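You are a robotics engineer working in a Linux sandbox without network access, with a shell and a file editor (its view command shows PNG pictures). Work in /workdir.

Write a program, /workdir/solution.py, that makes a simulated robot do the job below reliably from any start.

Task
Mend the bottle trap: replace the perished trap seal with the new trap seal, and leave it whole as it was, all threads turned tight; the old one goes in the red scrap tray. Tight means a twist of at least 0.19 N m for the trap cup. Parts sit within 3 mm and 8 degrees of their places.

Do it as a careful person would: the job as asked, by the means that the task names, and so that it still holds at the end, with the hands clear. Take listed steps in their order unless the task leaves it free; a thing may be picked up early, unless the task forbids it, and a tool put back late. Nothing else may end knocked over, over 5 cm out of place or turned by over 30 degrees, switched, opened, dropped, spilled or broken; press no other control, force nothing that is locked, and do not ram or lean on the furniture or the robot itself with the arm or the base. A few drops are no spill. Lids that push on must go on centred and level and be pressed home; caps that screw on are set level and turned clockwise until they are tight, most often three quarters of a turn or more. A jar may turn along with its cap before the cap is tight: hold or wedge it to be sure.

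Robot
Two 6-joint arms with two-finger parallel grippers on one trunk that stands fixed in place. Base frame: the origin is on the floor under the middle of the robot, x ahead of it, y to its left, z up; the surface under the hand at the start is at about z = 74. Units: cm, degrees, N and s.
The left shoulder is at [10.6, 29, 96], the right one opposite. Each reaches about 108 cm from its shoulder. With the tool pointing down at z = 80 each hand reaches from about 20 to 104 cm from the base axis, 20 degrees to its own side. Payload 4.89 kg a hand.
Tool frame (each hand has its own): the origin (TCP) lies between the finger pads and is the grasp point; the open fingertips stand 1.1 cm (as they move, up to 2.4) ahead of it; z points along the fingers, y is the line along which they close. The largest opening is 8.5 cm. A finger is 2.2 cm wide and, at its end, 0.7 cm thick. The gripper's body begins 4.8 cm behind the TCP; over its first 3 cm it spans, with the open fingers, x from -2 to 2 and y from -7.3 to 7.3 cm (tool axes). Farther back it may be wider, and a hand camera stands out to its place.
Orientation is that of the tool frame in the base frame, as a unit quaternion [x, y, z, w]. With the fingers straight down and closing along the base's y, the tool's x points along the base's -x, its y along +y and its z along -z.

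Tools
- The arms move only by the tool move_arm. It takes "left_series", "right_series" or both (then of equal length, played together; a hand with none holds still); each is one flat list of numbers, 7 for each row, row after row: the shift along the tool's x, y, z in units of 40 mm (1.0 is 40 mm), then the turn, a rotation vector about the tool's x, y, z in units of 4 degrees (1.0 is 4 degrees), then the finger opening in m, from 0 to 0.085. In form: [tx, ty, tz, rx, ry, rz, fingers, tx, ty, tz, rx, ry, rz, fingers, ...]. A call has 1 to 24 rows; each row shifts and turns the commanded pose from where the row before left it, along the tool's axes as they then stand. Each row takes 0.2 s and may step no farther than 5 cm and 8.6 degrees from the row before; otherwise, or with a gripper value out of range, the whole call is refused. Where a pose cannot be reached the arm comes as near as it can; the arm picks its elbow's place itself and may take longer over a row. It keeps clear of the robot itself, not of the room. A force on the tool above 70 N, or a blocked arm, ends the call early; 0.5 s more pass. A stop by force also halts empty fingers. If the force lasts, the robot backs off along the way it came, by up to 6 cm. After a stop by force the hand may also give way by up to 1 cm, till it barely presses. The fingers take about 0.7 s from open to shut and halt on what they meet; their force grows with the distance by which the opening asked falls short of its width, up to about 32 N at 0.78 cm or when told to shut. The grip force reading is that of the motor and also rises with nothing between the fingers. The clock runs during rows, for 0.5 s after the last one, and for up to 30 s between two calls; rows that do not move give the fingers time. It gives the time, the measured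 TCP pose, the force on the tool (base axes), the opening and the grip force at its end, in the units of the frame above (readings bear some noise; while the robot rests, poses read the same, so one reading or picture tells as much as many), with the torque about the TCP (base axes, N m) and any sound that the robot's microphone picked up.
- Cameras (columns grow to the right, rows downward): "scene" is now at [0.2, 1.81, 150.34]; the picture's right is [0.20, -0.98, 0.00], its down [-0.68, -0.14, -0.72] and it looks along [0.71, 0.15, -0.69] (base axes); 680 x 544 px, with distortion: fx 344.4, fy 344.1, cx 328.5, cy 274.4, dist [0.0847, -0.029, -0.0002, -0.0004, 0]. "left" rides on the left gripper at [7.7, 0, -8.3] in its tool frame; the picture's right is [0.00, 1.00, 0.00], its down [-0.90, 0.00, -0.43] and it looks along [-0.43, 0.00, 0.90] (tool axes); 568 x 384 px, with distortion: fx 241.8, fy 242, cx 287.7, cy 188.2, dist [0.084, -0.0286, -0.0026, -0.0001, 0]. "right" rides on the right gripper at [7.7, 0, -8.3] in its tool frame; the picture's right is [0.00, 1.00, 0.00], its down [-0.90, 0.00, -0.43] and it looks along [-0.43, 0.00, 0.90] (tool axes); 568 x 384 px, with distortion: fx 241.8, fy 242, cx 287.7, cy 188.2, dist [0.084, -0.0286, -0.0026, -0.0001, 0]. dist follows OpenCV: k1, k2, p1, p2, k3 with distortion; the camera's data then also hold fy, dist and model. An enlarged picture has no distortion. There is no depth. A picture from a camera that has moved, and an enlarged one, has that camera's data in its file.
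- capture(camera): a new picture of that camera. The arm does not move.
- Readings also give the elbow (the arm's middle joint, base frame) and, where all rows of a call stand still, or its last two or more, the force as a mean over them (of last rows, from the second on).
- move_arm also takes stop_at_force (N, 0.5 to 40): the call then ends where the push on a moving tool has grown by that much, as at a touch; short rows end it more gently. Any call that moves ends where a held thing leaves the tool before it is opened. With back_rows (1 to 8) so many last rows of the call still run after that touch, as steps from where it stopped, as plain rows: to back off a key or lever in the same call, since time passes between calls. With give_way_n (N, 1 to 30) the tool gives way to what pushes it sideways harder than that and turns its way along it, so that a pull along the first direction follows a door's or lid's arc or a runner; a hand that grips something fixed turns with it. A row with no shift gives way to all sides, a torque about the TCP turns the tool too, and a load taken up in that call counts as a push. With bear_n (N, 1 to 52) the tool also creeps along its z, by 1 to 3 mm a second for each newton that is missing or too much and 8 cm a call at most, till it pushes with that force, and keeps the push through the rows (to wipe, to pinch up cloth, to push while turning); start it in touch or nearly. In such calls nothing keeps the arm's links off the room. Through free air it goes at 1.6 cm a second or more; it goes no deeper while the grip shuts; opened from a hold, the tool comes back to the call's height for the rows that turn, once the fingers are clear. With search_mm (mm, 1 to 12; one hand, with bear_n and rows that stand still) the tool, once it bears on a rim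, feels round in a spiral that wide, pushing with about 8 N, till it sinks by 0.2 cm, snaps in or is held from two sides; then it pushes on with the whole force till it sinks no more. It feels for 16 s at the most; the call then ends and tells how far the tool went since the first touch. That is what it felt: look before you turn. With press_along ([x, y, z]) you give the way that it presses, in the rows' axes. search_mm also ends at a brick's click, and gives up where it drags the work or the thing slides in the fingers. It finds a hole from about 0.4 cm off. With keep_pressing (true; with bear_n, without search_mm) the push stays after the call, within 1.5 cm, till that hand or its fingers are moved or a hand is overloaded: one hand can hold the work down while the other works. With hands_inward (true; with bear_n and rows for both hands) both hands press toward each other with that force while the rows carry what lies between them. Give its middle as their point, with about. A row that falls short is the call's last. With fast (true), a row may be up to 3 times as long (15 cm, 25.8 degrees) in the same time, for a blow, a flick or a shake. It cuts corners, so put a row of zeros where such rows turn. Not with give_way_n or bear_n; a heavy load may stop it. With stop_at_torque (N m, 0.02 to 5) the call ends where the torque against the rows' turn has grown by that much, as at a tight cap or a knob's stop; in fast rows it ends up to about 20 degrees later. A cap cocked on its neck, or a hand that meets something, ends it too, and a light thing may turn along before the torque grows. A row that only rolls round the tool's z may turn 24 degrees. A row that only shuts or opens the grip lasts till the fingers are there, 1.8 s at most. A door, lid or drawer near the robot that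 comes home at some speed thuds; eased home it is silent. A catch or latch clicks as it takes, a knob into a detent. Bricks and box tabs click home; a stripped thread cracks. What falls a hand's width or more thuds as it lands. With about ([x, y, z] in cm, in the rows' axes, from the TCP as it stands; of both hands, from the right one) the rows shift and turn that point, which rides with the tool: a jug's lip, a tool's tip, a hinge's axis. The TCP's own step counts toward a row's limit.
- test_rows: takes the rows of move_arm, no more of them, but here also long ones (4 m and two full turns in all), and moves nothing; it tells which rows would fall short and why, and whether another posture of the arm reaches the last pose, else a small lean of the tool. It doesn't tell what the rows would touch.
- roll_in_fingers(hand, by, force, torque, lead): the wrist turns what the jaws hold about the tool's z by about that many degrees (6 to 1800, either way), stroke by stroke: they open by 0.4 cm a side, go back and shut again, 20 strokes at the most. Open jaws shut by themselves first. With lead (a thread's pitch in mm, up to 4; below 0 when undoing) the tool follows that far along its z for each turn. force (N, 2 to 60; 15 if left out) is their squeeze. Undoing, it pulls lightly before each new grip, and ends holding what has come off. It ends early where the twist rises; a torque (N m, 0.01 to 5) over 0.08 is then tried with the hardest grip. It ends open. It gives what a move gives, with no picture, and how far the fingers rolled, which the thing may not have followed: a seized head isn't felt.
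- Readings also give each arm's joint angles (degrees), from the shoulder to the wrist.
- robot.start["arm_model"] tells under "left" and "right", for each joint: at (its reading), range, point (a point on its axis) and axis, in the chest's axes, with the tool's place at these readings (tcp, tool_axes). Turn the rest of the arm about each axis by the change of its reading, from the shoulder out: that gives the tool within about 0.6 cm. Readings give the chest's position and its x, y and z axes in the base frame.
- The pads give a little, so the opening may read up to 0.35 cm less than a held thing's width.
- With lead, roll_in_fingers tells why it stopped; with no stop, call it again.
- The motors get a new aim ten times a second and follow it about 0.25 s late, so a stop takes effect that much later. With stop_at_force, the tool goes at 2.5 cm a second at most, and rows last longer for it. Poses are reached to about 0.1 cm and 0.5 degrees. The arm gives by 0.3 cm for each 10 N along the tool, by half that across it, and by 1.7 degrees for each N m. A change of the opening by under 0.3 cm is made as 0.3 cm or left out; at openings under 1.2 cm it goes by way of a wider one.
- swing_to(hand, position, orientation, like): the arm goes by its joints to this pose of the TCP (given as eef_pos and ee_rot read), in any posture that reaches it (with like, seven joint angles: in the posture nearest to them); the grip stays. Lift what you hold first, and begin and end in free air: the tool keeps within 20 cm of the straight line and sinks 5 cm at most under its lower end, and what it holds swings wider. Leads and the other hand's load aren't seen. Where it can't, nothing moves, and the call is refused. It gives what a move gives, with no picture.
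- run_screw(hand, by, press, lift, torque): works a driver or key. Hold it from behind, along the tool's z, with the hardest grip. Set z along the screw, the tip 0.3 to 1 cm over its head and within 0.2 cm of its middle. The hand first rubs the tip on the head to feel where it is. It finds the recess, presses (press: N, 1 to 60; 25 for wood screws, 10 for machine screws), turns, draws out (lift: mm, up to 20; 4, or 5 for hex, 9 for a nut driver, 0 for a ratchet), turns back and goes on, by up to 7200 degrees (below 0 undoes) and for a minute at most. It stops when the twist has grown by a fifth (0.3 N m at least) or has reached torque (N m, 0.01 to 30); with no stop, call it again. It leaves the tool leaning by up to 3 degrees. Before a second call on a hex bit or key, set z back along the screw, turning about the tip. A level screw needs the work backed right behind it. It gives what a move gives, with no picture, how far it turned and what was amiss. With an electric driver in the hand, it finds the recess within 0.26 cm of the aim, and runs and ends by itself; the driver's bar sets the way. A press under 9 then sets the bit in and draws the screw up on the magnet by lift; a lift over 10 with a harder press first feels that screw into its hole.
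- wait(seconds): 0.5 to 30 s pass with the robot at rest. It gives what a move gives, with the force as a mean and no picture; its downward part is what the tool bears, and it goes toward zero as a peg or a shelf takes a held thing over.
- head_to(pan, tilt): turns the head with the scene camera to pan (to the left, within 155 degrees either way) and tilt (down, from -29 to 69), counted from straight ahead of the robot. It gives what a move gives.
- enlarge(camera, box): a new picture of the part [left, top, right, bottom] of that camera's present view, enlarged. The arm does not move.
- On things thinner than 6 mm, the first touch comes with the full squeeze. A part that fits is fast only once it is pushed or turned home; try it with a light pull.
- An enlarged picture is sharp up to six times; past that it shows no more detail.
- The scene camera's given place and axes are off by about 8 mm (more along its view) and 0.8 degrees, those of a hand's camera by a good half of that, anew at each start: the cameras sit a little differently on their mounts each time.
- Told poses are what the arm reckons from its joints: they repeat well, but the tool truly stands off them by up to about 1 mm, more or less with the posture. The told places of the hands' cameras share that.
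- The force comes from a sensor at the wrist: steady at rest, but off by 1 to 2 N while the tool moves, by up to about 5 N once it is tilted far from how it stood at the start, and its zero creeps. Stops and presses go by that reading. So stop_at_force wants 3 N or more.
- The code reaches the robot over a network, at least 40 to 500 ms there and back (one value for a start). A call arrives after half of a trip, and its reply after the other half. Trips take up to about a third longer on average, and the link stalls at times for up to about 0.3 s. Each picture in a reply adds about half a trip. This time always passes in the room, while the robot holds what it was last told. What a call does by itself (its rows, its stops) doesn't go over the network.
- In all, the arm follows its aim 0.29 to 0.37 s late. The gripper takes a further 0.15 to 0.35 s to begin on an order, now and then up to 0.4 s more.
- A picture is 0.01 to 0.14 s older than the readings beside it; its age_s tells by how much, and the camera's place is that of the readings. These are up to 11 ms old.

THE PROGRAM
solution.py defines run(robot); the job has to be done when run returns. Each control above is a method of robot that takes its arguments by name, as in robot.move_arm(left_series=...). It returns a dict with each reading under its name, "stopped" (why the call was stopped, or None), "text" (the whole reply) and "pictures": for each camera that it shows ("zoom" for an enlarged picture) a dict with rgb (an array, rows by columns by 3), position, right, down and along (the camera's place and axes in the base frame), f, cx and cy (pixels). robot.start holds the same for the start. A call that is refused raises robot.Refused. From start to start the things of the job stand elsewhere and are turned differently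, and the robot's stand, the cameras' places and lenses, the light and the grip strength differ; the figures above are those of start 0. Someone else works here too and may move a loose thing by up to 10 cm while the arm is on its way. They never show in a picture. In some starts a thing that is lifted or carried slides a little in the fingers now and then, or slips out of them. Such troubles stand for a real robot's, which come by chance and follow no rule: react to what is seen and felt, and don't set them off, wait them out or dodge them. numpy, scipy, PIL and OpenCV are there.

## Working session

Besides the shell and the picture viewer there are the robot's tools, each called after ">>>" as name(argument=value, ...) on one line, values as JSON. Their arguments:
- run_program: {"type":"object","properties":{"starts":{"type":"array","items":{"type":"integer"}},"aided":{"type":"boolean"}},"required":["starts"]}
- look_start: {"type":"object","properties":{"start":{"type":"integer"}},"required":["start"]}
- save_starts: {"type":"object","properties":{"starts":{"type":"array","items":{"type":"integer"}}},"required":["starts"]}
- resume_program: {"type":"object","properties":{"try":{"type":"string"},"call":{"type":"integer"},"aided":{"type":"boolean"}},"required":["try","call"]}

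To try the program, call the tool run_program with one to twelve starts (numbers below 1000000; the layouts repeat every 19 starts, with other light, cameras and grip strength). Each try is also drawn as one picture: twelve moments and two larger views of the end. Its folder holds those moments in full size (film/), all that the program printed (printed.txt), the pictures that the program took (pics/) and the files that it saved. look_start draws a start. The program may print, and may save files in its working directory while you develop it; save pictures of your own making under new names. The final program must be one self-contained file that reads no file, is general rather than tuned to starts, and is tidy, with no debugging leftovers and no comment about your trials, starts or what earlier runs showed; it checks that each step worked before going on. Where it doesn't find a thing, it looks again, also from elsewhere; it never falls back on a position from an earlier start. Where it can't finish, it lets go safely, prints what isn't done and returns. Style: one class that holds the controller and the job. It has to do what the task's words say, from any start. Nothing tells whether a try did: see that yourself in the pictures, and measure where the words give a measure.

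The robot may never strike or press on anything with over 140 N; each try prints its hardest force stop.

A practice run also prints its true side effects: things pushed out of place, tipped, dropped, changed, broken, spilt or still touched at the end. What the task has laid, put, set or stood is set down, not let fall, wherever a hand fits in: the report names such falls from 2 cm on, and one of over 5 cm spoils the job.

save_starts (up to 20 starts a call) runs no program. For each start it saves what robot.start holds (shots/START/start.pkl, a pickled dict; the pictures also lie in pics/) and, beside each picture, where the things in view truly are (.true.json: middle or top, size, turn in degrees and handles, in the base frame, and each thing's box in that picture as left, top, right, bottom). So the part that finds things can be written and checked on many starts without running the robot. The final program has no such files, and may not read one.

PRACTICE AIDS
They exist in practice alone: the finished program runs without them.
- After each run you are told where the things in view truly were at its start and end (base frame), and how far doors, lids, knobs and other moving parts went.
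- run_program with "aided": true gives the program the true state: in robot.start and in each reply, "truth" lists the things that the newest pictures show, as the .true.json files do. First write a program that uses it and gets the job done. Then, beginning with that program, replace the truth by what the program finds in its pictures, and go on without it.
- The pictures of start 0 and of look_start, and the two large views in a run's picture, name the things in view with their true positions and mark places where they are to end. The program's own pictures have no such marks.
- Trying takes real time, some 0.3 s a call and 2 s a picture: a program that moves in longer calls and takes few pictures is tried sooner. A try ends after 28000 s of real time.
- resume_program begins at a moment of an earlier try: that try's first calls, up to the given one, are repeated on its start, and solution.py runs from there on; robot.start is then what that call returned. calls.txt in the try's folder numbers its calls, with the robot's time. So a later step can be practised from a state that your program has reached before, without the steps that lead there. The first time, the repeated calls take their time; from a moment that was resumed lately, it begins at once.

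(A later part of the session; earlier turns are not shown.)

```bash
cd /workdir; cat runs/057_*/log.txt | grep "^RES" | sort -s -k2,2 | sed 's/  */ /g; s/\[ /[/g; s/ \]/]/g; s/RES //; s/held //; s/err //' | awk '{ if ($0 ~ /proud -?0\.0/ && $0 ~ /True/) {ok[$1]++; if (ok[$1]<=3) print "ok ", $0} else print "BAD", $0} END{for(k in ok) print k, ok[k]}' | cut -c1-200; grep -h "Error" runs/057_*/log.txt | cut -c1-150
```

```text
ok  0 [-0.03 -0.2] True 1.01 [-0.08 1.7 14.25] after [-0.01 -0.13 9.2] 0 proud -0.01
ok  0 [-0.07 -0.02] True 1.05 [0.02 1.66 14.2] after [0.17 -0.04 9.27] 0 proud -0.05
ok  0 [-0.04 0.04] True 1.05 [-0.07 1.76 14.23] after [0.17 0.06 9.27] 0 proud -0.04
BAD 0 [-0.21 -0.07] True 1.05 [-0.27 2.02 14.23] after [0.17 -0.04 11.37] 20 proud 0.49
BAD 0 [0.04 0.24] False 0.0 [0.09 1.98 14.17] after [0.62 -0.14 11.52] 32 proud 0.26
BAD 0 [-0.06 0.08] False 0.0 [-0.05 2.01 14.07] after [-0.49 0.59 11.38] 130 proud 0.42
BAD 0 slip in carry
BAD 0 slip in carry
BAD 0 [-0.01 0.21] True 0.75 [-0.03 1.91 15.18] after [0.97 0.85 10.98] 62 proud 2.35
ok  1 [0.07 0.29] True 1.05 [0.13 1.66 14.26] [0.1 1.78 14.22] [-0.58 2.16 2.9] after [-0.01 -0.13 9.2] 0 proud -0.01
ok  1 [0.16 -0.28] True 1.05 [-0.05 1.75 14.19] [-0.06 1.73 14.32] [0.91 2.03 1.6] after [0.07 -0.14 9.27] 0 proud -0.03
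ok  1 [-0.27 0.03] True 1.05 [-0.06 1.99 14.21] [-0.05 1.79 14.24] [0.59 0.74 1.3] after [0.07 -0.04 9.27] 0 proud -0.03
BAD 1 [0.21 -0.1] False 0.0 [0.24 1.73 14.2] after [0.49 -0.19 11.49] 42 proud 0.09
BAD 1 [0.16 -0.29] True 0.67 [0.36 1.87 15.12] [0.34 1.83 15.09] [0.97 -0.27 1.] after [0.01 -1.11 11.08] 117 proud 2.66
BAD 2 [0.26 0.26] True 1.05 [0.22 2.64 14.53] [0.05 0.36 4.8] [0.24 2.6 14.53] [-0.22 0.23 3.6] after [0.59 -0.73 11.4] 46 proud 0.19
BAD 2 [0.26 0.02] True 1.05 [0.27 2.35 14.47] [1.74 0.18 6.] [0.27 2.25 14.46] [1.72 1.13 3.1] after [0.37 -0.44 11.47] 40 proud 0.18
BAD 2 [-0.19 -0.] True 1.05 [-0.19 2.32 14.52] [1.46 -0.55 5.7] [-0.2 2.28 14.51] [1.67 -1.43 4.2] after [0.57 -0.04 11.57] 38 proud 0.11
BAD 2 [0.15 -0.03] True 1.05 [0.11 2.31 14.47] [2.72 -0.21 5.9] [0.09 2.11 14.4] [2.91 -2.26 3.3] after [0.37 -0.14 11.57] 31 proud 0.46
BAD 2 [0.29 -0.22] True 1.0 [0.26 2.1 14.56] [0.25 -1.28 6.8] [0.24 2.05 14.55] [-0.3 -1.59 1.] after [0.42 -0.33 11.45] 43 proud 0.31
BAD 2 [-0.16 -0.29] True 0.95 [-0.2 1.95 14.45] [0.02 0.22 2.7] [-0.17 1.85 14.38] [0.03 -0.5 0.1] after [-0.04 -0.11 11.49] 21 proud 2.51
ok  2 [0.07 -0.17] True 1.04 [0.06 2.07 14.41] [0.06 -0.64 3.1] [0.05 1.9 14.22] [-0.63 -0.43 0.9] after [-0.04 -0.11 9.19] 0 proud -0.03
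BAD 2 [0.18 0.11] True 0.95 [0.15 2.43 14.55] [-0.68 1.15 5.4] [0.15 2.39 14.54] [-0.65 0.66 2.3] after [-0.74 -0.31 11.39] 42 proud 1.11
BAD 2 [0.27 -0.28] True 1.0 [0.19 2.02 14.46] [-0.84 -0.54 4.8] [0.2 1.9 14.38] [-1.81 -0.06 2.7] after [0.02 -0.14 11.42] 19 proud 2.32
BAD 2 [-0.06 0.13] True 1.0 [-0.05 2.44 14.57] [-0.12 -1.5 5.8] [-0.07 2.42 14.56] [-0.31 -1.38 4.] after [0.72 0.16 11.42] 43 proud 0.57
BAD 2 [0.22 -0.08] True 1.01 [0.17 2.25 14.53] [1.23 -0.44 7.7] [0.16 2.21 14.52] [0.65 -0.16 4.3] after [0.39 -0.19 11.49] 33 proud 1.07
BAD 2 [-0.14 0.18] True 1.01 [-0.19 2.43 14.51] [0.26 -0.25 6.2] [-0.18 2.42 14.51] [-0.04 0.61 4.4] after [0.89 0.01 11.39] 42 proud 0.27
BAD 2 [0.05 0.22] True 1.01 [0.06 2.49 14.53] [0.97 -0.18 5.4] [0.05 2.47 14.53] [0.85 -0.11 3.9] after [0.79 -0.29 11.29] 54 proud 0.19
BAD 2 [-0.14 -0.26] True 1.01 [-0.18 2.11 14.53] [1.15 -0.46 5.6] [-0.17 1.97 14.39] [0.69 -1.61 1.9] after [0.11 0.09 11.48] 22 proud 2.68
BAD 2 [0.09 -0.03] True 0.97 [0.12 2.27 14.54] [1.72 -0.74 5.9] [0.11 2.25 14.53] [1.26 -0.37 2.5] after [0.61 -0.11 11.38] 137 proud 1.20
BAD 2 slip in carry
BAD 2 [0.01 -0.04] True 1.04 [-0.02 2.25 14.54] [-0.25 -0.74 5.8] [-0.02 2.22 14.53] [-0.3 -1.24 2.9] after [0.37 -0.25 11.38] 144 proud 0.80
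BAD 2 slip in carry
BAD 3 [0.25 -0.27] True 1.05 [0.22 2.05 14.38] [1.9 -0.29 4.5] [0.15 1.95 14.26] [1.01 -0.18 1.3] after [0.07 -0.14 11.57] 23 proud 2.63
BAD 3 [0.17 -0.13] True 1.05 [0.17 2.29 14.45] [2.09 -0.23 5.3] [0.17 2.27 14.44] [2.21 0.02 3.9] after [0.57 -0.44 11.47] 41 proud 1.01
BAD 3 [-0.3 0.22] True 0.96 [-0.32 2.51 14.41] [1.92 0.88 4.7] [-0.3 1.89 14.35] [3.7 0.34 2.6] after [0.17 0.16 11.47] 26 proud 2.61
BAD 3 [-0.3 0.27] True 1.04 [-0.26 2.58 14.43] [-0.66 0.78 4.4] [-0.25 2.43 14.44] [0.64 0.65 3.3] after [-0.68 0.57 11.35] 52 proud 0.31
BAD 3 [-0.22 -0.12] True 1.01 [-0.29 2.17 14.47] [-0.7 0.58 1.9] [-0.22 2.04 14.33] [0.9 -1.91 -0.6] after [-0.14 -0.21 11.39] 26 proud 1.97
ok  3 [0.08 -0.14] True 1.04 [0.05 2.1 14.4] [0.88 -1.76 2.3] [0. 2.01 14.27] [0.22 -0.02 0.1] after [-0.14 -0.11 11.29] 22 proud -0.02
BAD 3 [0.15 -0.1] True 1.04 [0.14 2.14 14.41] [-0.95 0.37 3.] [0.07 2.02 14.25] [-1.55 -1.5 -0.1] after [-0.24 -0.01 11.49] 24 proud 1.94
ok  3 [-0.03 -0.14] True 1.0 [-0.04 2.18 14.41] [-0.73 -0.35 3.2] [-0.05 1.81 14.22] [-1.61 -0.08 0.2] after [-0.08 0.06 9.22] 0 proud -0.01
BAD 3 [0.13 0.26] True 1.04 [0.09 2.51 14.42] [-0.3 -1.28 2.6] [0.06 2.34 14.38] [-0.14 -0.49 2.4] after [0.72 -0.14 11.42] 48 proud 0.99
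BAD 3 [0.12 -0.13] True 1.05 [0.13 2.15 14.49] [0.82 -0.01 6.3] [0.13 2.03 14.38] [-0.24 -3.34 1.3] after [0.19 -0.09 11.49] 28 proud 2.24
BAD 3 [-0.17 -0.26] True 1.01 [-0.23 2.05 14.43] [0.46 -0.2 4.9] [-0.26 1.98 14.43] [0.46 -1.13 3.9] after [0.29 0.31 11.49] 36 proud 2.36
BAD 3 [0.14 -0.14] True 1.05 [0.11 2.15 14.46] [0.77 -0.64 4.9] [0.1 2.12 14.45] [0.99 -0.28 3.8] after [0.29 -0.19 11.49] 34 proud 0.41
BAD 3 [0.09 0.03] True 1.01 [0.06 2.31 14.51] [1.56 -0.73 3.9] [0.06 2.29 14.5] [0.86 -1.37 2.] after [0.61 -0.21 11.38] 48 proud 0.21
BAD 3 slip in carry
ok  3 [-0.06 -0.01] True 0.99 [-0.01 2.34 14.42] [-0.25 -0.58 3.3] [-0.03 1.66 14.28] [-0.56 0.45 0.1] after [-0.03 -0.05 9.18] 180 proud -0.03
BAD 3 [-0.06 0.26] True 1.04 [-0.14 2.57 14.47] [-0.25 -0.74 4.2] [-0.11 2.52 14.46] [-0.92 -2.54 2.6] after [0.77 -0.35 11.38] 133 proud 0.25
BAD 3 [0.29 -0.01] True 0.99 [0.28 2.28 14.51] [1.98 3.01 6.2] [0.23 1.97 14.36] [0.41 -1.7 1.2] after [-0.13 0.15 11.48] 28 proud 2.72
0 13
1 17
2 1
3 3
    raise RuntimeError(f"the {part.name} is not to be seen")
RuntimeError: the new seal is not to be seen
    raise RuntimeError(f"the arm did not get where it was sent ({stop or 'out of reach'})")
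RuntimeError: the arm did not get where it was sent (stopped in row 2 (left hand): the force on the tool passed its limit at 70 N (the readings are fr
    raise RuntimeError(f"the arm did not get where it was sent ({stop or 'out of reach'})")
RuntimeError: the arm did not get where it was sent (stopped in row 2 (right hand): the force on the tool passed its limit at 70 N (the readings are f
    raise RuntimeError(f"the {part.name} is not to be seen")
RuntimeError: the new seal is not to be seen
```

```bash
cd /workdir && cat work/main.py
```

```text
"""Mends the bottle trap: cup and sieve off, old seal into the scrap tray, new seal on, sieve and cup back."""

from types import SimpleNamespace

import cv2
import numpy as np
from scipy.spatial.transform import Rotation


class Mender:
    """Controller and job. Lengths are in cm and angles in degrees; heights count from the table.

    The tool's attitude is a yaw about the vertical (0: camera on the robot's side) and a pitch about
    the line along which the fingers close (0: straight down).
    """

    REACH = 79.0        # of the stretched arm, from its shoulder joint to its wrist
    LOOK = 20.0         # height of the tool for close looks and for moves with an empty hand
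    TIPS = 2.43         # how far nearly shut fingertips stand ahead of the tool's origin
    TUBE_TOP = 11.8     # the trap's bare tube
    CUP_TOP = 14.03     # the cup, screwed home
    PITCH = 0.3         # of the cup's thread
    TIGHT = 0.3         # N m, the twist that the cup is given
    TRIES = 12          # at a step that goes amiss
    NEAR = ((-8.0, 12.0), (-8.0, -12.0))
    FAR = ((-24.0, -25.0), (0.0, -32.0), (0.0, 32.0), (-24.0, 25.0))

    def __init__(self, robot):
        self.robot, self.state = robot, robot.start
        self.hand, self.held, self.rows = None, None, []
        self.table, self.top = 74.0, self.CUP_TOP
        self.tint, self.bias = {}, np.zeros(2)
        self.axis, self.trap, self.clutter = None, [], np.zeros((0, 3))
        turns = range(0, 180, 10)
        seal = dict(forms=[(self.ring, 0.6, None)], sure=0.4, radius=2.35, height=0.8,
                    grip=2.88, aside=1.83, opening=3.0, widths=(0.5, 1.6, 1.6), carry=16.5)
        self.new_seal = self.part("new seal", "blue", **seal)
        self.old_seal = self.part("old seal", "dark", **seal)
        self.cup = self.part("cup", "grey", sure=0.62, radius=2.85, height=6.6, seat=15.0,
                             forms=[(self.disc(2.55), 6.6, None)] + [(self.block(3.3, 1.9, a), 4.8, a) for a in turns],
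                             grip=4.2, aside=0.0, opening=8.5, widths=(5.0, 5.5, 6.0), carry=21.5)
        self.sieve = self.part("sieve", "grey", sure=0.58, radius=2.35, height=3.9, seat=13.5,
                               forms=[(self.disc(2.2), 3.0, None)],
                               grip=2.9, aside=0.0, opening=7.0, widths=(3.5, 4.2, 5.0), carry=18.0)
        self.tray = self.part("scrap tray", "red", sure=0.5, height=2.5,
                              forms=[(self.block(6.5, 5.0, a), 1.8, a) for a in turns])

    @staticmethod
    def part(name, colour, **facts):
        """A loose thing.

        forms: its outlines from above, each with its height and its turn (None if round); sure: the
        least match that counts; grip, aside, opening: the tool's height, its offset and its opening to
        take the part from the table; widths: least width held, most when upright, most of all; carry:
        the tool's height that takes it over the trap; seat: its top when it is set on the trap.
        """
        return SimpleNamespace(name=name, colour=colour, place=None, turn=None, **facts)

    # ---------------------------------------------------------------- the arm

    def use(self, hand):
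        self.hand = hand
        self.pos, self.rot = self.reading("eef_pos"), Rotation.from_quat(self.reading("ee_rot"))
        self.yaw, self.pitch, self.opening = 0.0, 0.0, min(self.width(), 8.5)
        self.resync(1.0)

    def reading(self, name):
        return np.array(self.state[f"{self.hand}_{name}"], float)

    def width(self):
        return float(self.reading("width"))

    def height(self):
        return self.reading("eef_pos")[2] - self.table

    def at(self, xy, height):
        return np.array([xy[0], xy[1], self.table + height])

    @staticmethod
    def attitude(yaw, pitch=0.0):
        return Rotation.from_euler("yz", [180.0 - pitch, yaw], degrees=True)

    @staticmethod
    def toward(angle):
        return np.array([np.cos(np.radians(angle)), np.sin(np.radians(angle))])

    def shoulder(self, hand):
        return np.array(self.robot.start["chest position"]) + self.robot.start["arm_model"][hand]["point"][0]

    def heading(self, xy):
        """The yaw in the middle of the wrist's range at a place."""
        out = np.array(xy[:2]) - self.shoulder(self.hand)[:2]
        offset = np.arcsin(13.3 / max(np.linalg.norm(out), 14.0))
        return np.degrees(np.arctan2(out[1], out[0]) + (offset if self.hand == "left" else -offset))

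    def stretch(self, pos, yaw=0.0, pitch=0.0, hand=None):
        """How far the arm has to stretch for a pose."""
        wrist = pos - 24.2 * self.attitude(yaw, pitch).as_matrix()[:, 2] - self.shoulder(hand or self.hand)
        level = np.sqrt(max(wrist[0] ** 2 + wrist[1] ** 2 - 13.3 ** 2, 1.0))
        tilt = np.radians(abs(pitch))
        return np.hypot(level - 10.0 * np.cos(tilt), wrist[2] - 10.0 * np.sin(tilt))

    def in_reach(self, pos, yaw=0.0, pitch=0.0):
        """The position itself, or else the nearest one toward the shoulder that the tool can take."""
        home = np.append(self.shoulder(self.hand)[:2], pos[2])
        while self.stretch(pos, yaw, pitch) > self.REACH:
            pos = pos + 0.01 * (home - pos)
        return pos

    def resync(self, share):
        """Moves the tracked command by a share of the way to the measured pose."""
        self.pos = self.pos + share * (self.reading("eef_pos") - self.pos)
        error = (self.rot.inv() * Rotation.from_quat(self.reading("ee_rot"))).as_rotvec()
        self.rot = self.rot * Rotation.from_rotvec(share * error)
        _, side, down = self.rot.as_matrix().T
        heading = self.heading(self.pos)
        yaw = heading + (np.degrees(np.arctan2(-side[0], side[1])) - heading + 180.0) % 360.0 - 180.0
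        pitch = np.degrees(np.arctan2(down[:2] @ self.toward(yaw), -down[2]))
        self.yaw = yaw if abs(yaw - self.yaw) > 0.7 else self.yaw
        self.pitch = pitch if abs(pitch - self.pitch) > 2.5 else self.pitch

    def aim(self, pos, yaw=None, pitch=None, step=4.0, turn=7.0):
        """Adds the rows of a straight move to those waiting to be played."""
        start = np.array([*self.pos, self.yaw, self.pitch])
        end = np.array([*pos, self.yaw if yaw is None else yaw, self.pitch if pitch is None else pitch])
        count = int(np.ceil(max(np.linalg.norm((end - start)[:3]) / step, np.linalg.norm((end - start)[3:]) / turn, 1.0)))
        for pose in np.linspace(start, end, count + 1)[1:]:
            rot = self.attitude(*pose[3:])
            shift, twist = self.rot.inv().apply(pose[:3] - self.pos), (self.rot.inv() * rot).as_rotvec(degrees=True)
            self.rows.append([*shift / 4.0, *twist / 4.0, self.opening / 100.0])
            self.pos, self.rot, self.yaw, self.pitch = pose[:3], rot, *pose[3:]

    def play(self, **options):
        """Plays the waiting rows and tells why they were stopped, if they were."""
        rows, self.rows = self.rows, []
        for first in range(0, len(rows), 24):
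            series = [round(float(value), 6) for row in rows[first:first + 24] for value in row]
            self.state = self.robot.move_arm(**{f"{self.hand}_series": series}, **options)
            if self.state["stopped"]:
                break
        stop = self.state["stopped"]
        astray = np.linalg.norm(self.reading("eef_pos") - self.pos) > 1.5 and "bear_n" not in options
        if stop or astray or "bear_n" in options:
            self.resync(1.0)
        elif not options and np.linalg.norm(self.reading("force")) < 2.5:
            self.resync(0.4)
        if (stop and ("limit" in stop or "blocked" in stop)) or (astray and not stop):
            raise RuntimeError(f"the arm did not get where it was sent ({stop or 'out of reach'})")
        return stop

    def move(self, pos, yaw=None, pitch=None, step=4.0, **options):
        """A straight move. It goes on if a held thing shifts or slips, and tells of any other stop."""
        for _ in range(4):
            self.aim(pos, yaw, pitch, step)
            stop = self.play(**options)
            if not stop or "left the tool" not in stop:
                break
        return stop

    def roll(self, pos, yaw, rise=0.0, turn=20.0, **options):
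        """Turns the upright tool on the spot, rising as it turns."""
        self.aim(pos)
        self.aim(pos + [0.0, 0.0, rise], yaw, turn=turn)
        return self.play(**options)

    def fingers(self, opening):
        self.opening = opening
        self.rows.append([0.0] * 6 + [opening / 100.0])
        self.play()
        return self.width()

    def search(self):
        """Lets the held part feel its way onto the trap."""
        self.rows.append([0.0] * 6 + [self.opening / 100.0])
        self.play(bear_n=5, search_mm=6)

    def empty(self):
        """Shut fingers tell by their width that they are empty, those that press lightly on a seal by their force."""
        if self.opening == 0.0:
            return self.width() < self.held.widths[0]
        for _ in range(3):
            if self.reading("finger_force") > 1.0:
                return False
            self.fingers(self.opening)
        return True

    def holds(self):
        """Whether the part that was taken is still between the fingers."""
        if self.held and self.empty():
            print(f"The {self.held.name} slipped from the fingers.")
            self.held.place, self.held = self.pos[:2], None
        return self.held is not None

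    def headroom(self, way, least):
        """The lowest height, from the least up, at which the hand clears what stands along a way of (x, y, yaw, pitch)."""
        for level in (least, max(least, 26.0)):
            if all(self.clearance(self.clutter, self.at(pose, level), *pose[2:], self.opening) > 1.0 for pose in way):
                return level
        return 32.0

    def travel(self, pos, yaw, pitch=0.0, height=LOOK):
        """Rises, crosses over and comes down to a pose. Tells False, and stays high, if the load is lost."""
        loaded = self.held is not None
        for _ in range(4):
            if np.linalg.norm((pos - self.pos)[:2]) > 1.0 or abs(yaw - self.yaw) + abs(pitch - self.pitch) > 5.0:
                level = self.headroom(np.linspace([*self.pos[:2], self.yaw, self.pitch], [*pos[:2], yaw, pitch], 7), height)
                start, end = (self.at(p, max(level, p[2] - self.table)) for p in (self.pos, pos))
                self.aim(self.in_reach(start, self.yaw, self.pitch), step=2.0 if loaded else 4.0)
                self.aim(self.pos)
                for pose in np.linspace([*self.pos, self.yaw, self.pitch], [*end, yaw, pitch], 5 if pitch or self.pitch else 2)[1:]:
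                    self.aim(self.in_reach(pose[:3], *pose[3:]), *pose[3:])
                self.aim(self.pos)
            self.aim(self.in_reach(pos, yaw, pitch), yaw, pitch)
            stop = self.play()
            if loaded and not self.holds():
                self.move(self.in_reach(self.at(self.pos, 26.0), self.yaw, self.pitch))
                return False
            if not stop:
                return True
        raise RuntimeError(f"the arm was stopped again and again ({stop})")

    # ---------------------------------------------------------------- the pictures

    @staticmethod
    def disc(radius):
        return lambda x, y: np.hypot(x, y) - radius

    @staticmethod
    def ring(x, y):
        return np.abs(np.hypot(x, y) - 2.03) - 0.35

    def block(self, half_length, half_width, turn):
        c, s = self.toward(turn)
        return lambda x, y: np.maximum(np.abs(c * x + s * y) - half_length, np.abs(c * y - s * x) - half_width)

    @staticmethod
    def grid(centre, span, cell):
        steps = np.arange(-round(span / cell), round(span / cell) + 1) * cell
        return np.stack(np.meshgrid(centre[0] + steps, centre[1] + steps, indexing="ij"), -1)

    @staticmethod
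    def project(view, points):
        local = (points - view["position"]) @ np.array([view["right"], view["down"], view["along"]]).T
        x, y = np.moveaxis(np.clip(local[..., :2] / np.maximum(local[..., 2:], 0.1), -2.0, 2.0), -1, 0)
        k1, k2, p1, p2 = view["dist"][:4]
        r2 = np.minimum(x * x + y * y, 2.5)
        gain = 1.0 + k1 * r2 + k2 * r2 * r2
        return np.stack([view["cx"] + view["f"] * (x * gain + 2.0 * p1 * x * y + p2 * (r2 + 2.0 * x * x)),
                         view["cy"] + view["fy"] * (y * gain + 2.0 * p2 * x * y + p1 * (r2 + 2.0 * y * y))], -1)

    def overhead(self, view, mask, grid, height, unseen=np.nan):
        """A mask of a picture, laid out on a level grid."""
        points = np.dstack([grid, np.full(grid.shape[:2], self.table + height)])
        return cv2.remap(mask, self.project(view, points).astype(np.float32), None, cv2.INTER_LINEAR, borderValue=unseen)

    def view(self, camera):
        """A picture with soft masks of its colours, which are judged against the table's own."""
        view = dict(self.robot.capture(camera=camera)["pictures"][camera])
        rgb = view["rgb"] if camera == "scene" else view["rgb"][:int(view["cy"] + 0.12 * view["f"])]
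        r, g, b = (np.log(c + 6.0) for c in cv2.split(cv2.GaussianBlur(rgb.astype(np.float32), (0, 0), 0.8)))
        cool, red = 0.9 * (b - r), r - g
        if camera not in self.tint:
            self.tint[camera] = [np.nanmedian(self.overhead(view, c, self.grid((62.0, 0.0), 28.0, 1.0), 0.0)) for c in (cool, red)]
        cool, red = cool - self.tint[camera][0], red - self.tint[camera][1]

        def ramp(value, low, high):
            return np.clip((value - low) / (high - low), 0.0, 1.0)

        def dip(value):
            return cv2.morphologyEx(value, cv2.MORPH_BLACKHAT, cv2.getStructuringElement(cv2.MORPH_ELLIPSE, (23, 23)))

        view["light"] = g - np.median(g)
        view["red"] = ramp(red, 0.3, 0.7)
        view["blue"] = ramp(cool, 0.3, 0.6) if camera == "scene" else ramp(cool, 0.52, 0.8)
        view["slate"] = ramp(cool, 0.24, 0.38) - ramp(cool, 0.52, 0.8)
        view["grey"] = ramp(cool, 0.06, 0.15) * (1.0 - ramp(cool, 0.25, 0.33) * ramp(-view["light"], -0.2, 0.0))
        view["dark"] = np.maximum(ramp(dip(r), 0.15, 0.45), dip(view["red"])) * (1.0 - ramp(cool, 0.2, 0.35))
        view["table"] = 1.0 - ramp(cool, 0.07, 0.19) - view["red"]
        return view

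    def match(self, view, inside, outside, forms, centre, span, cell=0.1):
        """For each form, how well and where its outline parts the one mask from the other."""
        band = max(0.4, 2.0 * cell)
        margin = round(9.0 / cell)
        patch, grid = self.grid((0.0, 0.0), margin * cell, cell), self.grid(centre, span + margin * cell, cell)
        maps = {h: [self.overhead(view, mask, grid, h, 0.5) for mask in (inside, outside)] for h in {form[1] for form in forms}}
        found = []
        for outline, height, _ in forms:
            depth = outline(patch[..., 0], patch[..., 1])
            edge = (depth * np.exp(-0.5 * (depth / band) ** 2)).astype(np.float32)
< truncated lines 292-564 >
...f.at(self.axis, self.LOOK))
        return proud if proud > -0.35 else None

    # ---------------------------------------------------------------- handling parts on the table

    def back_out(self, distance):
        """Draws the tool back along its own axis."""
        pos = self.pos - distance * self.attitude(self.yaw, self.pitch).as_matrix()[:, 2]
        self.move(self.in_reach(pos, self.yaw, self.pitch))

    def approach(self, pos, yaw, pitch, clear, height=LOOK):
        """Travels to a point on the tool's axis that lies clear of a pose."""
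        return self.travel(pos - clear * self.attitude(yaw, pitch).as_matrix()[:, 2], yaw, pitch, height)

    def grip(self, part, pos, yaw, pitch, look):
        """Comes in on a part, takes a last look if asked to, and shuts the fingers; backs out if they don't get it."""
        self.approach(pos, yaw, pitch, 11.0)
        self.fingers(part.opening)
        if self.move(pos, step=0.6, stop_at_force=4):
            self.back_out(0.3)
        there = np.linalg.norm(self.pos - pos) < 1.3
        if there and look:
            there = self.spot(self.view(self.hand), part, part.place, 1.2)[0, 0] > 0.1
        if there and part.widths[0] < self.fingers(0.0) < part.widths[2]:
            self.held = part
            return True
        print(f"The {part.name} was not where it had been seen.")
        self.fingers(part.opening)
        self.back_out(max(11.0 - np.linalg.norm(self.pos - pos), 1.0))
        return False

    def lower(self, pos, yaw, pitch):
        """Carries the held part to a pose and lowers it till it touches; tells whether it is still held."""
        if not self.travel(pos + [0.0, 0.0, 3.5], yaw, pitch, self.held.carry):
            return False
        self.move(pos - [0.0, 0.0, 1.5], step=0.35, stop_at_force=4)
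        if self.holds():
            return True
        self.back_out(11.0)
        return False

    def release(self):
        part, self.held = self.held, None
        self.fingers(min(self.width() + (2.0 if self.opening else 1.6), 8.5))
        self.back_out(part.height + 4.0)

    def set_aside(self):
        """Sets the held part down on a free place; tells whether it got there."""
        part = self.held
        place, yaw = self.free_place(part, [self.pitch])
        aside = part.aside if self.opening == 0.0 else 0.0
        part.place, part.turn = place, None
        if not self.lower(self.at(place + aside * self.toward(yaw + 90.0), part.grip), yaw, self.pitch):
            return False
        self.release()
        return True

    def tip_over(self, lying, quarters):
        """Turns the held cup or sieve by quarter turns on a free place; a lying one stays caged by the fingers."""
        part = self.held
        place, yaw = self.free_place(part, (-45.0, 45.0))
        part.place = place

        def pose(pitch, lift=0.0):
            middle = self.at(place, (part.radius - 0.15 if lying else part.height / 2.0) + lift)
            return middle - self.attitude(yaw, pitch).as_matrix()[:, 2], yaw, pitch

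        if not self.lower(self.at(place, part.grip), yaw, self.pitch):
            return
        for _ in range(quarters):
            self.held = None
            self.fingers(part.widths[2] + 0.3)
            self.move(*pose(0.0, 0.3))
            self.move(*pose(45.0))
            self.fingers(0.0)
            self.held, lying = part, not lying
            for pitch in (45.0, 0.0, -45.0):
                self.move(*pose(pitch, 3.0))
            if not self.holds():
                self.move(self.at(self.pos, 12.0))
                return
            self.move(*pose(-45.0, -1.0), step=0.3, stop_at_force=4)
        self.release()

    def topple(self, seal):
        """Tips a standing seal over, toward the side with more room."""
        points = self.obstacles(seal)[:, :2] - seal.place
        way = max((self.toward(seal.turn + side) for side in (90.0, -90.0)), key=lambda way: np.linalg.norm(points - 4.0 * way, axis=1).min())
        pos, yaw, pitch = self.plan(seal.place - 3.0 * way, 5.4, 0.0, but=seal)
        self.approach(pos, yaw, pitch, 11.0)
        self.fingers(0.0)
        if not self.move(pos, step=0.6, stop_at_force=4):
            self.move(pos + np.append(5.5 * way, 0.0), step=0.6, stop_at_force=4)
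        self.back_out(11.0)

    def pick(self, part):
        """Takes a part from the table, the right way up and with the tool upright."""
        missed = 0
        for _ in range(self.TRIES):
            part.place = None if missed % 3 == 2 else part.place
            self.locate(part)
            lying = part.turn is not None
            if lying and part is self.new_seal:
                print("The new seal stands on its edge.")
                self.topple(part)
                continue
            yaws = part.turn + 180.0 * np.arange(-2, 2) if lying else None
            pose = self.plan(part.place, part.grip, part.opening, part.aside, yaws, but=part)
            if not self.grip(part, *pose, look=part is self.new_seal and not missed):
                missed += 1
            elif self.pitch:
                self.back_out(8.0)
                if self.holds():
                    self.set_aside()
            elif lying or self.width() > part.widths[1]:
                print(f"The {part.name} is not the right way up.")
                self.tip_over(lying, 1 if lying else 2)
            else:
                return
        raise RuntimeError(f"the {part.name} could not be picked up")

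    # ---------------------------------------------------------------- the steps of the job

    def unscrew(self):
        """Undoes the cup stroke by stroke till it comes up under a light pull."""
        height, heading = self.top - 2.4, self.heading(self.axis)
        self.over_trap(8.5, -110.0)
        self.move(self.at(self.axis, height), step=1.0, stop_at_force=5)
        for _ in range(10):
            self.roll(self.at(self.axis, height), heading - 110.0)
            if self.fingers(0.0) < self.cup.widths[0]:
                break
            rise = self.PITCH * 220.0 / 360.0
            self.roll(self.at(self.axis, height), heading + 110.0, rise)
            height += rise
            if not self.move(self.at(self.axis, height + 1.0), step=0.3, stop_at_force=6):
                self.held = self.cup
                return
            self.move(self.at(self.axis, height))
            self.fingers(6.8)
        self.fingers(8.5)

    def lift_sieve(self):
        self.over_trap(6.0)
        self.move(self.at(self.axis, self.top - 1.0), step=1.0, stop_at_force=5)
        if self.fingers(0.0) > self.sieve.widths[0]:
            self.held = self.sieve
        else:
            self.fingers(6.0)

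    def take_off(self, part):
        """Takes the cup or the sieve off the trap and sets it aside."""
        loosen, below = (self.unscrew, self.sieve.seat) if part is self.cup else (self.lift_sieve, self.TUBE_TOP)
        parked = False
        for _ in range(self.TRIES):
            if self.top < below + 0.3:
                if not parked:
                    self.locate(part)
                return
            part.place = None
            loosen()
            parked = self.holds() and self.set_aside()
            self.probe()
        raise RuntimeError(f"the {part.name} does not come off")

    def pull_seal(self, seal, turn):
        """Draws a seal off the tube. Set down on the tube's rim on the way, it slides deep between the fingers."""
        self.over_trap(6.0, turn)
        self.move(self.at(self.axis, 11.05), step=1.0, stop_at_force=8)
        self.fingers(3.5)
        self.aim(self.at(self.axis, 15.5), step=4.6)
        self.aim(self.at(self.axis, 14.3))
        self.play()
        self.move(self.at(self.axis, 12.9), step=0.4, stop_at_force=25)
        self.move(self.at(self.axis, seal.carry))
        self.held = seal

    def bin_seal(self):
        """Sets the held seal down in the tray, unless it slips; if the tray has gone from under it, it is found anew."""
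        for _ in range(3):
            aside = self.old_seal.aside if self.opening == 0.0 else 0.0
            if not (self.holds() and self.lower(*self.plan(self.tray.place, 3.1, 5.6, aside))):
                return False
            if self.height() < 4.0 and self.spot(self.view(self.hand), self.tray, self.tray.place, 1.5)[:, 0].max() > 0.2:
                break
            print("The scrap tray was not where it had been seen.")
            self.back_out(8.0)
            self.locate(self.tray)
        self.old_seal.place = self.tray.place
        self.release()
        return True

    def seal_in_tray(self):
        pos, yaw, pitch = self.plan(self.tray.place, 13.0, self.opening)
        self.travel(pos, yaw, pitch, 13.0 if np.linalg.norm((self.pos - pos)[:2]) < 8.0 else self.LOOK)
        view = self.view(self.hand)
        trays = self.spot(view, self.tray, self.tray.place, 10.0)
        form = trays[:, 0].argmax()
        score, *place = self.spot(view, self.old_seal, trays[form, 1:], 7.0)[0]
        return trays[form, 0] > 0.4 and score > 0.4 and self.tray.forms[form][0](*(place - trays[form, 1:])) < -2.0

    def scrap_old_seal(self):
        for attempt in range(self.TRIES):
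            if attempt == 0 or self.press_seal() is not None:
                self.locate(self.tray)
                self.pull_seal(self.old_seal, 90.0 * (attempt % 2))
            else:
                self.pick(self.old_seal)
            if self.bin_seal() and self.seal_in_tray():
                return
            print("The old seal is not in the tray yet.")
        raise RuntimeError("the old seal does not get into the tray")

    def fit_new_seal(self):
        """Hangs the new seal over the tube by its wall, lets it slide down and presses it home."""
        seal, heading = self.new_seal, self.heading(self.axis)
        for attempt in range(self.TRIES):
            self.pick(seal)
            yaw = np.clip(self.yaw, heading - 135.0, heading + 135.0)
            if self.travel(self.at(self.axis + seal.aside * self.toward(yaw + 90.0), 14.9), yaw, height=seal.carry):
                self.search()
            placed = self.holds()
            if placed and self.height() > 14.45:
                print("The new seal did not find the tube.")
                self.set_aside()
                continue
            self.held = None
            self.fingers(2.2)
            proud = self.press_seal()
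            if proud is not None and proud > 0.2:
                proud = self.press_seal(self.yaw - heading - np.copysign(90.0, self.yaw - heading))
            if proud is not None:
                seal.place = None
                if placed and proud <= 0.2:
                    return
                print("The new seal has to be set on again.")
                self.pull_seal(seal, 90.0 * (attempt % 2))
                if self.holds():
                    self.set_aside()
        raise RuntimeError("the new seal does not go on")

    def put_on(self, part):
        """Sets the sieve on the trap, or the cup over the sieve."""
        seat, heading = part.seat - part.height + part.grip, self.heading(self.axis)
        for _ in range(self.TRIES):
            if part is self.cup and self.top < self.sieve.seat - 0.3:
                self.put_on(self.sieve)
            below = self.top
            self.pick(part)
            yaw = np.clip(self.yaw, heading - 135.0, heading + 135.0)
            if self.travel(self.at(self.axis, part.carry - 1.0), yaw, height=part.carry):
                self.move(self.at(self.axis, seat - 1.0), step=0.4, stop_at_force=4)
                if self.holds() and self.height() > seat + 0.3:
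                    self.search()
            placed = self.holds()
            if placed:
                self.release()
            if self.probe() > below + 0.3:
                part.place = None
                if self.top < part.seat + 0.25 and (placed or part is self.cup):
                    return
                print(f"The {part.name} has to be set on again.")
                self.take_off(part)
        raise RuntimeError(f"the {part.name} does not go on")

    def tighten(self):
        """Screws the cup down, in steps that shrink as it resists, and tells whether it ended tight and home."""
        height, heading, twist = self.top - 2.4, self.heading(self.axis), 0.0
        self.over_trap(8.5, 110.0)
        self.move(self.at(self.axis, height), step=1.0, stop_at_force=5)
        for _ in range(10):
            self.roll(self.at(self.axis, height), heading + 110.0)
            zero = self.reading("torque")[2]
            self.fingers(0.0)
            for _ in range(30):
                turn = np.clip(60.0 * (self.TIGHT + 0.06 - twist), 3.0, 20.0)
                height = max(height - self.PITCH * turn / 360.0, self.CUP_TOP - 2.45)
                self.aim(self.at(self.axis, height), self.yaw - turn)
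                self.play(stop_at_torque=0.5)
                twist = self.reading("torque")[2] - zero
                if twist > self.TIGHT or self.yaw < heading - (100.0 if twist < 0.1 else 140.0):
                    break
            self.fingers(6.8)
            if twist > self.TIGHT:
                break
        return self.probe() < self.CUP_TOP + 0.25 and twist > self.TIGHT

    def screw_on_cup(self):
        for _ in range(3):
            self.put_on(self.cup)
            if self.tighten():
                return
            print("The cup did not screw home.")
            self.take_off(self.cup)
        raise RuntimeError("the cup does not screw home")

    def let_go(self):
        """Sets down what is held, opens the fingers and lifts the hand clear."""
        try:
            if self.holds():
                self.set_aside()
        finally:
            self.held = None
            self.fingers(min(self.width() + 2.0, 8.5))
            self.move(self.in_reach(self.at(self.pos, max(self.height(), 28.0))), pitch=0.0)

    def run(self):
        steps = [("find the trap", self.find_trap),
                 ("take the cup off", lambda: self.take_off(self.cup)),
                 ("take the sieve off", lambda: self.take_off(self.sieve)),
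                 ("put the old seal in the scrap tray", self.scrap_old_seal),
                 ("fit the new seal", self.fit_new_seal),
                 ("put the sieve back", lambda: self.put_on(self.sieve)),
                 ("screw the cup on tight", self.screw_on_cup)]
        try:
            while steps:
                steps[0][1]()
                steps.pop(0)
            print("The trap is mended.")
        except (RuntimeError, self.robot.Refused) as trouble:
            print(f"Stopped: {trouble}. Not done: {', '.join(name for name, _ in steps)}.")
        try:
            if self.hand:
                self.let_go()
        except (RuntimeError, self.robot.Refused) as trouble:
            print(f"The hand could not be taken clear: {trouble}.")


def run(robot):
    Mender(robot).run()
```

```bash
cd /workdir && cat work/mk.sh && cat work/dbg.py && cat work/h4.py && cat work/an.py && ls runs | tail -5
```

```text
#!/bin/bash
# mk.sh [extra tails]: development build
cd /workdir/work; cat main.py dbg.py "$@" > ../solution.py; python -m py_compile ../solution.py; rm -rf ../__pycache__


# ---- development tail
import time as _time, traceback as _tb
_log = open('log.txt', 'w')
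def _p(*a):
    _log.write(' '.join(str(x) for x in a) + '\n'); _log.flush()
_print = print
def print(*a):
    _print(*a); _p('PRINT', *a)
np.set_printoptions(precision=2, suppress=True, linewidth=200)
def _fmt(v):
    if isinstance(v, SimpleNamespace): return v.name
    if isinstance(v, (float, np.floating)): return '%.2f' % v
    if isinstance(v, (tuple, list)): return '(' + ' '.join(_fmt(x) for x in v[:4]) + ')' if not (v and isinstance(v[0], dict)) else 'views'
    return str(v)
def _wrap(name, extra=None):
    f = getattr(Mender, name)
    def g(self, *a, **k):
        try:
            r = f(self, *a, **k)
        except Exception:
            _p('EXC in', name); raise
        _p('%6.1f' % self.state['t'], name, *[_fmt(x) for x in a], '->', _fmt(r), extra(self, *a) if extra else '')
        return r
    setattr(Mender, name, g)
_st = lambda s, *a: 'h %.2f w %.2f ff %.1f yaw %.0f' % (s.height(), s.width(), s.reading('finger_force'), s.yaw)
for _n in ('on_edge', 'probe', 'press_seal', 'plan', 'free_place', 'guesses', 'seal_in_tray', 'tighten'): _wrap(_n)
for _n in ('search', 'grip', 'lower', 'unscrew', 'lift_sieve', 'pull_seal'): _wrap(_n, _st)
_wrap('sight', lambda s, p, g: '%s %s bias %s' % (p.place, p.turn, s.bias))
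_wrap('find_trap', lambda s: '%s axis %s table %.2f clutter %d pipe %s tray %s seal %s' % (s.hand, s.axis, s.table, len(s.clutter), s.trap[2][-8:].mean(0)[:2] - s.axis, s.tray.place, s.new_seal.place))
_spot = Mender.spot
def _spot2(self, view, part, centre, span, cell=0.1):
    r = _spot(self, view, part, centre, span, cell); k = r[:, 0].argmax()
    if cell == 0.1: _p('         spot', part.name, r[k], part.forms[k][2], 'first %.2f' % r[0, 0], 'rest %.2f' % r[1:, 0].max(initial=0))
    return r
Mender.spot = _spot2
_play = Mender.play
def _play2(self, **o):
    try:
        return _play(self, **o)
    finally:
        s = self.state['stopped']
        if 'heard' in self.state['text']: _p('   HEARD', self.state['t'], [x for x in self.state['text'].split('\n') if 'heard' in x])
        if s and 'as much as' not in s and 'torque grew' not in s: _p('   STOP', self.state['t'], s[:100], self.width(), 'at', self.reading('eef_pos') - [*self.axis, self.table])
        if s and 'torque grew' in s: _p('   torque stop', self.state['t'], self.reading('torque'), self.reading('force'))
Mender.play = _play2
_truth = {}
def _grab(self):
    for t in self.robot.capture(camera=self.hand).get('truth', []):
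        _truth[t['name']] = t
_view = Mender.view
def _view2(self, camera):
    robot = self.robot
    class R:
        def capture(_, camera):
            r = robot.capture(camera=camera)
            for t in r.get('truth', []): _truth[t['name']] = t
            return r
    self.robot = R()
    try: return _view(self, camera)
    finally: self.robot = robot
Mender.view = _view2
_names = {'cup': 'trap cup', 'sieve': 'hair sieve', 'new seal': 'new trap seal', 'old seal': 'perished trap seal', 'scrap tray': 'red scrap tray'}
def _t(part):
    t = _truth.get(_names[part.name], {})
    return np.array(t.get('centre') or t.get('top') or [np.nan] * 3), t.get('tilt')
def _after(name, fn):
    f = getattr(Mender, name)
    def g(self, *a, **k):
        r = f(self, *a, **k); fn(self, r, *a); return r
    setattr(Mender, name, g)
_after('sight', lambda s, r, p, g: r and _p('   ERR', p.name, p.place - _t(p)[0][:2], 'z', _t(p)[0][2], 'tilt', _t(p)[1]))
def _seat(s, p):
    _truth.pop(_names[p.name], None); _grab(s); _p('   SEAT', p.name, _t(p)[0] - [*s.axis, 74], 'tilt', _t(p)[1])
_after('fit_new_seal', lambda s, r: _seat(s, s.new_seal))
_after('put_on', lambda s, r, p: p is s.sieve and _seat(s, p))
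_after('tighten', lambda s, r: _seat(s, s.cup))
_after('fingers', lambda s, r, o: o == 3.7 and _p('   empty', r, s.reading('finger_force')))
_fingers = Mender.fingers
def _fingers2(self, o):
    if o == 6.8: self._twist = self.reading('torque')[2]
    return _fingers(self, o)
Mender.fingers = _fingers2
_after('tighten', lambda s, r: _p('   TWIST %.2f' % s._twist))

# ---- seal fitting experiments
_rng = np.random.default_rng()
def _tr(m):
    _truth.pop(_names['new seal'], None); _grab(m); p, t = _t(m.new_seal)
    return p - [*m.axis, m.table], t
def _off(m, c, yaw):
    d = m.reading('eef_pos')[:2] - c
    return np.array([d @ m.toward(yaw), d @ m.toward(yaw + 90), m.height()])
def _f(m, yaw):
    f = m.reading('force'); return np.array([f[:2] @ m.toward(yaw), f[:2] @ m.toward(yaw + 90), f[2]])
def hang(m, method, yaw, err):
    out = m.toward(yaw + 90); c = m.axis + err[0] * m.toward(yaw) + err[1] * out
    seal = m.new_seal; note = []
    if method in (0, 1):
        if not m.travel(m.at(c + 1.83 * out, 14.9), yaw, height=seal.carry): return None
        m.search(); note.append(_off(m, m.axis, yaw))
        if method == 1 and m.holds():
            p = m.reading('eef_pos')[:2]
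            m.move(m.at(p, 14.27)); 
            m.move(m.at(p - 0.8 * out, 14.27), step=0.06, stop_at_force=3); note += [_off(m, m.axis, yaw), _f(m, yaw)]
    else:
        if not m.travel(m.at(c + 2.3 * out, 15.2), yaw, height=seal.carry): return None
        m.move(m.at(c + 2.3 * out, 14.27), step=0.2); note += [_off(m, m.axis, yaw), _f(m, yaw)]
        m.move(m.at(c + 1.1 * out, 14.27), step=0.06, stop_at_force=3); note += [_off(m, m.axis, yaw), _f(m, yaw)]
    return note
def run(robot):
    m = Mender(robot)
    try:
        m.find_trap(); m.take_off(m.cup); m.take_off(m.sieve); m.scrap_old_seal()
        seal, heading = m.new_seal, m.heading(m.axis)
        for k in range(12):
            method = METHODS[k % len(METHODS)]; seal.grip = GRIP[method]
            err = _rng.uniform(-0.3, 0.3, 2)
            m.pick(seal); seal.grip = 2.88
            yaw = np.clip(m.yaw, heading - 135.0, heading + 135.0)
            note = hang(m, method, yaw, err)
            if note is None: _p('RES', method, 'slip in carry'); continue
            held = m.holds(); w = m.width()
            m.held = None; m.fingers(2.2); m.move(m.at(m.pos, 17.0))
            after = _tr(m)
            proud = m.press_seal()
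            _p('RES', method, 'err', err, 'held', held, w, *note, 'after', *after, 'proud', _fmt(proud))
            if proud is None: continue
            seal.place = None
            for a in range(6):
                m.pull_seal(seal, 90.0 * (a % 2))
                if m.holds():
                    m.set_aside(); break
                if m.press_seal() is None: break
    except Exception:
        _p(_tb.format_exc())
METHODS = [0, 1, 2, 3]
GRIP = {0: 2.88, 1: 2.88, 2: 2.88, 3: 2.73}
import sys,glob,re
keys=sys.argv[2] if len(sys.argv)>2 else 'PRINT|EXC|SEAT|HEARD|Traceback'
for d in sorted(glob.glob(f'/workdir/runs/{int(sys.argv[1]):03d}_*'),key=lambda d:int(d.split('start')[1])):
    print('==',d.split('/')[-1])
    for l in open(d+'/log.txt'):
        if re.search(keys,l): print('  ',l.rstrip()[:170])
057_start107
057_start110
057_start112
057_start115
057_start116
```

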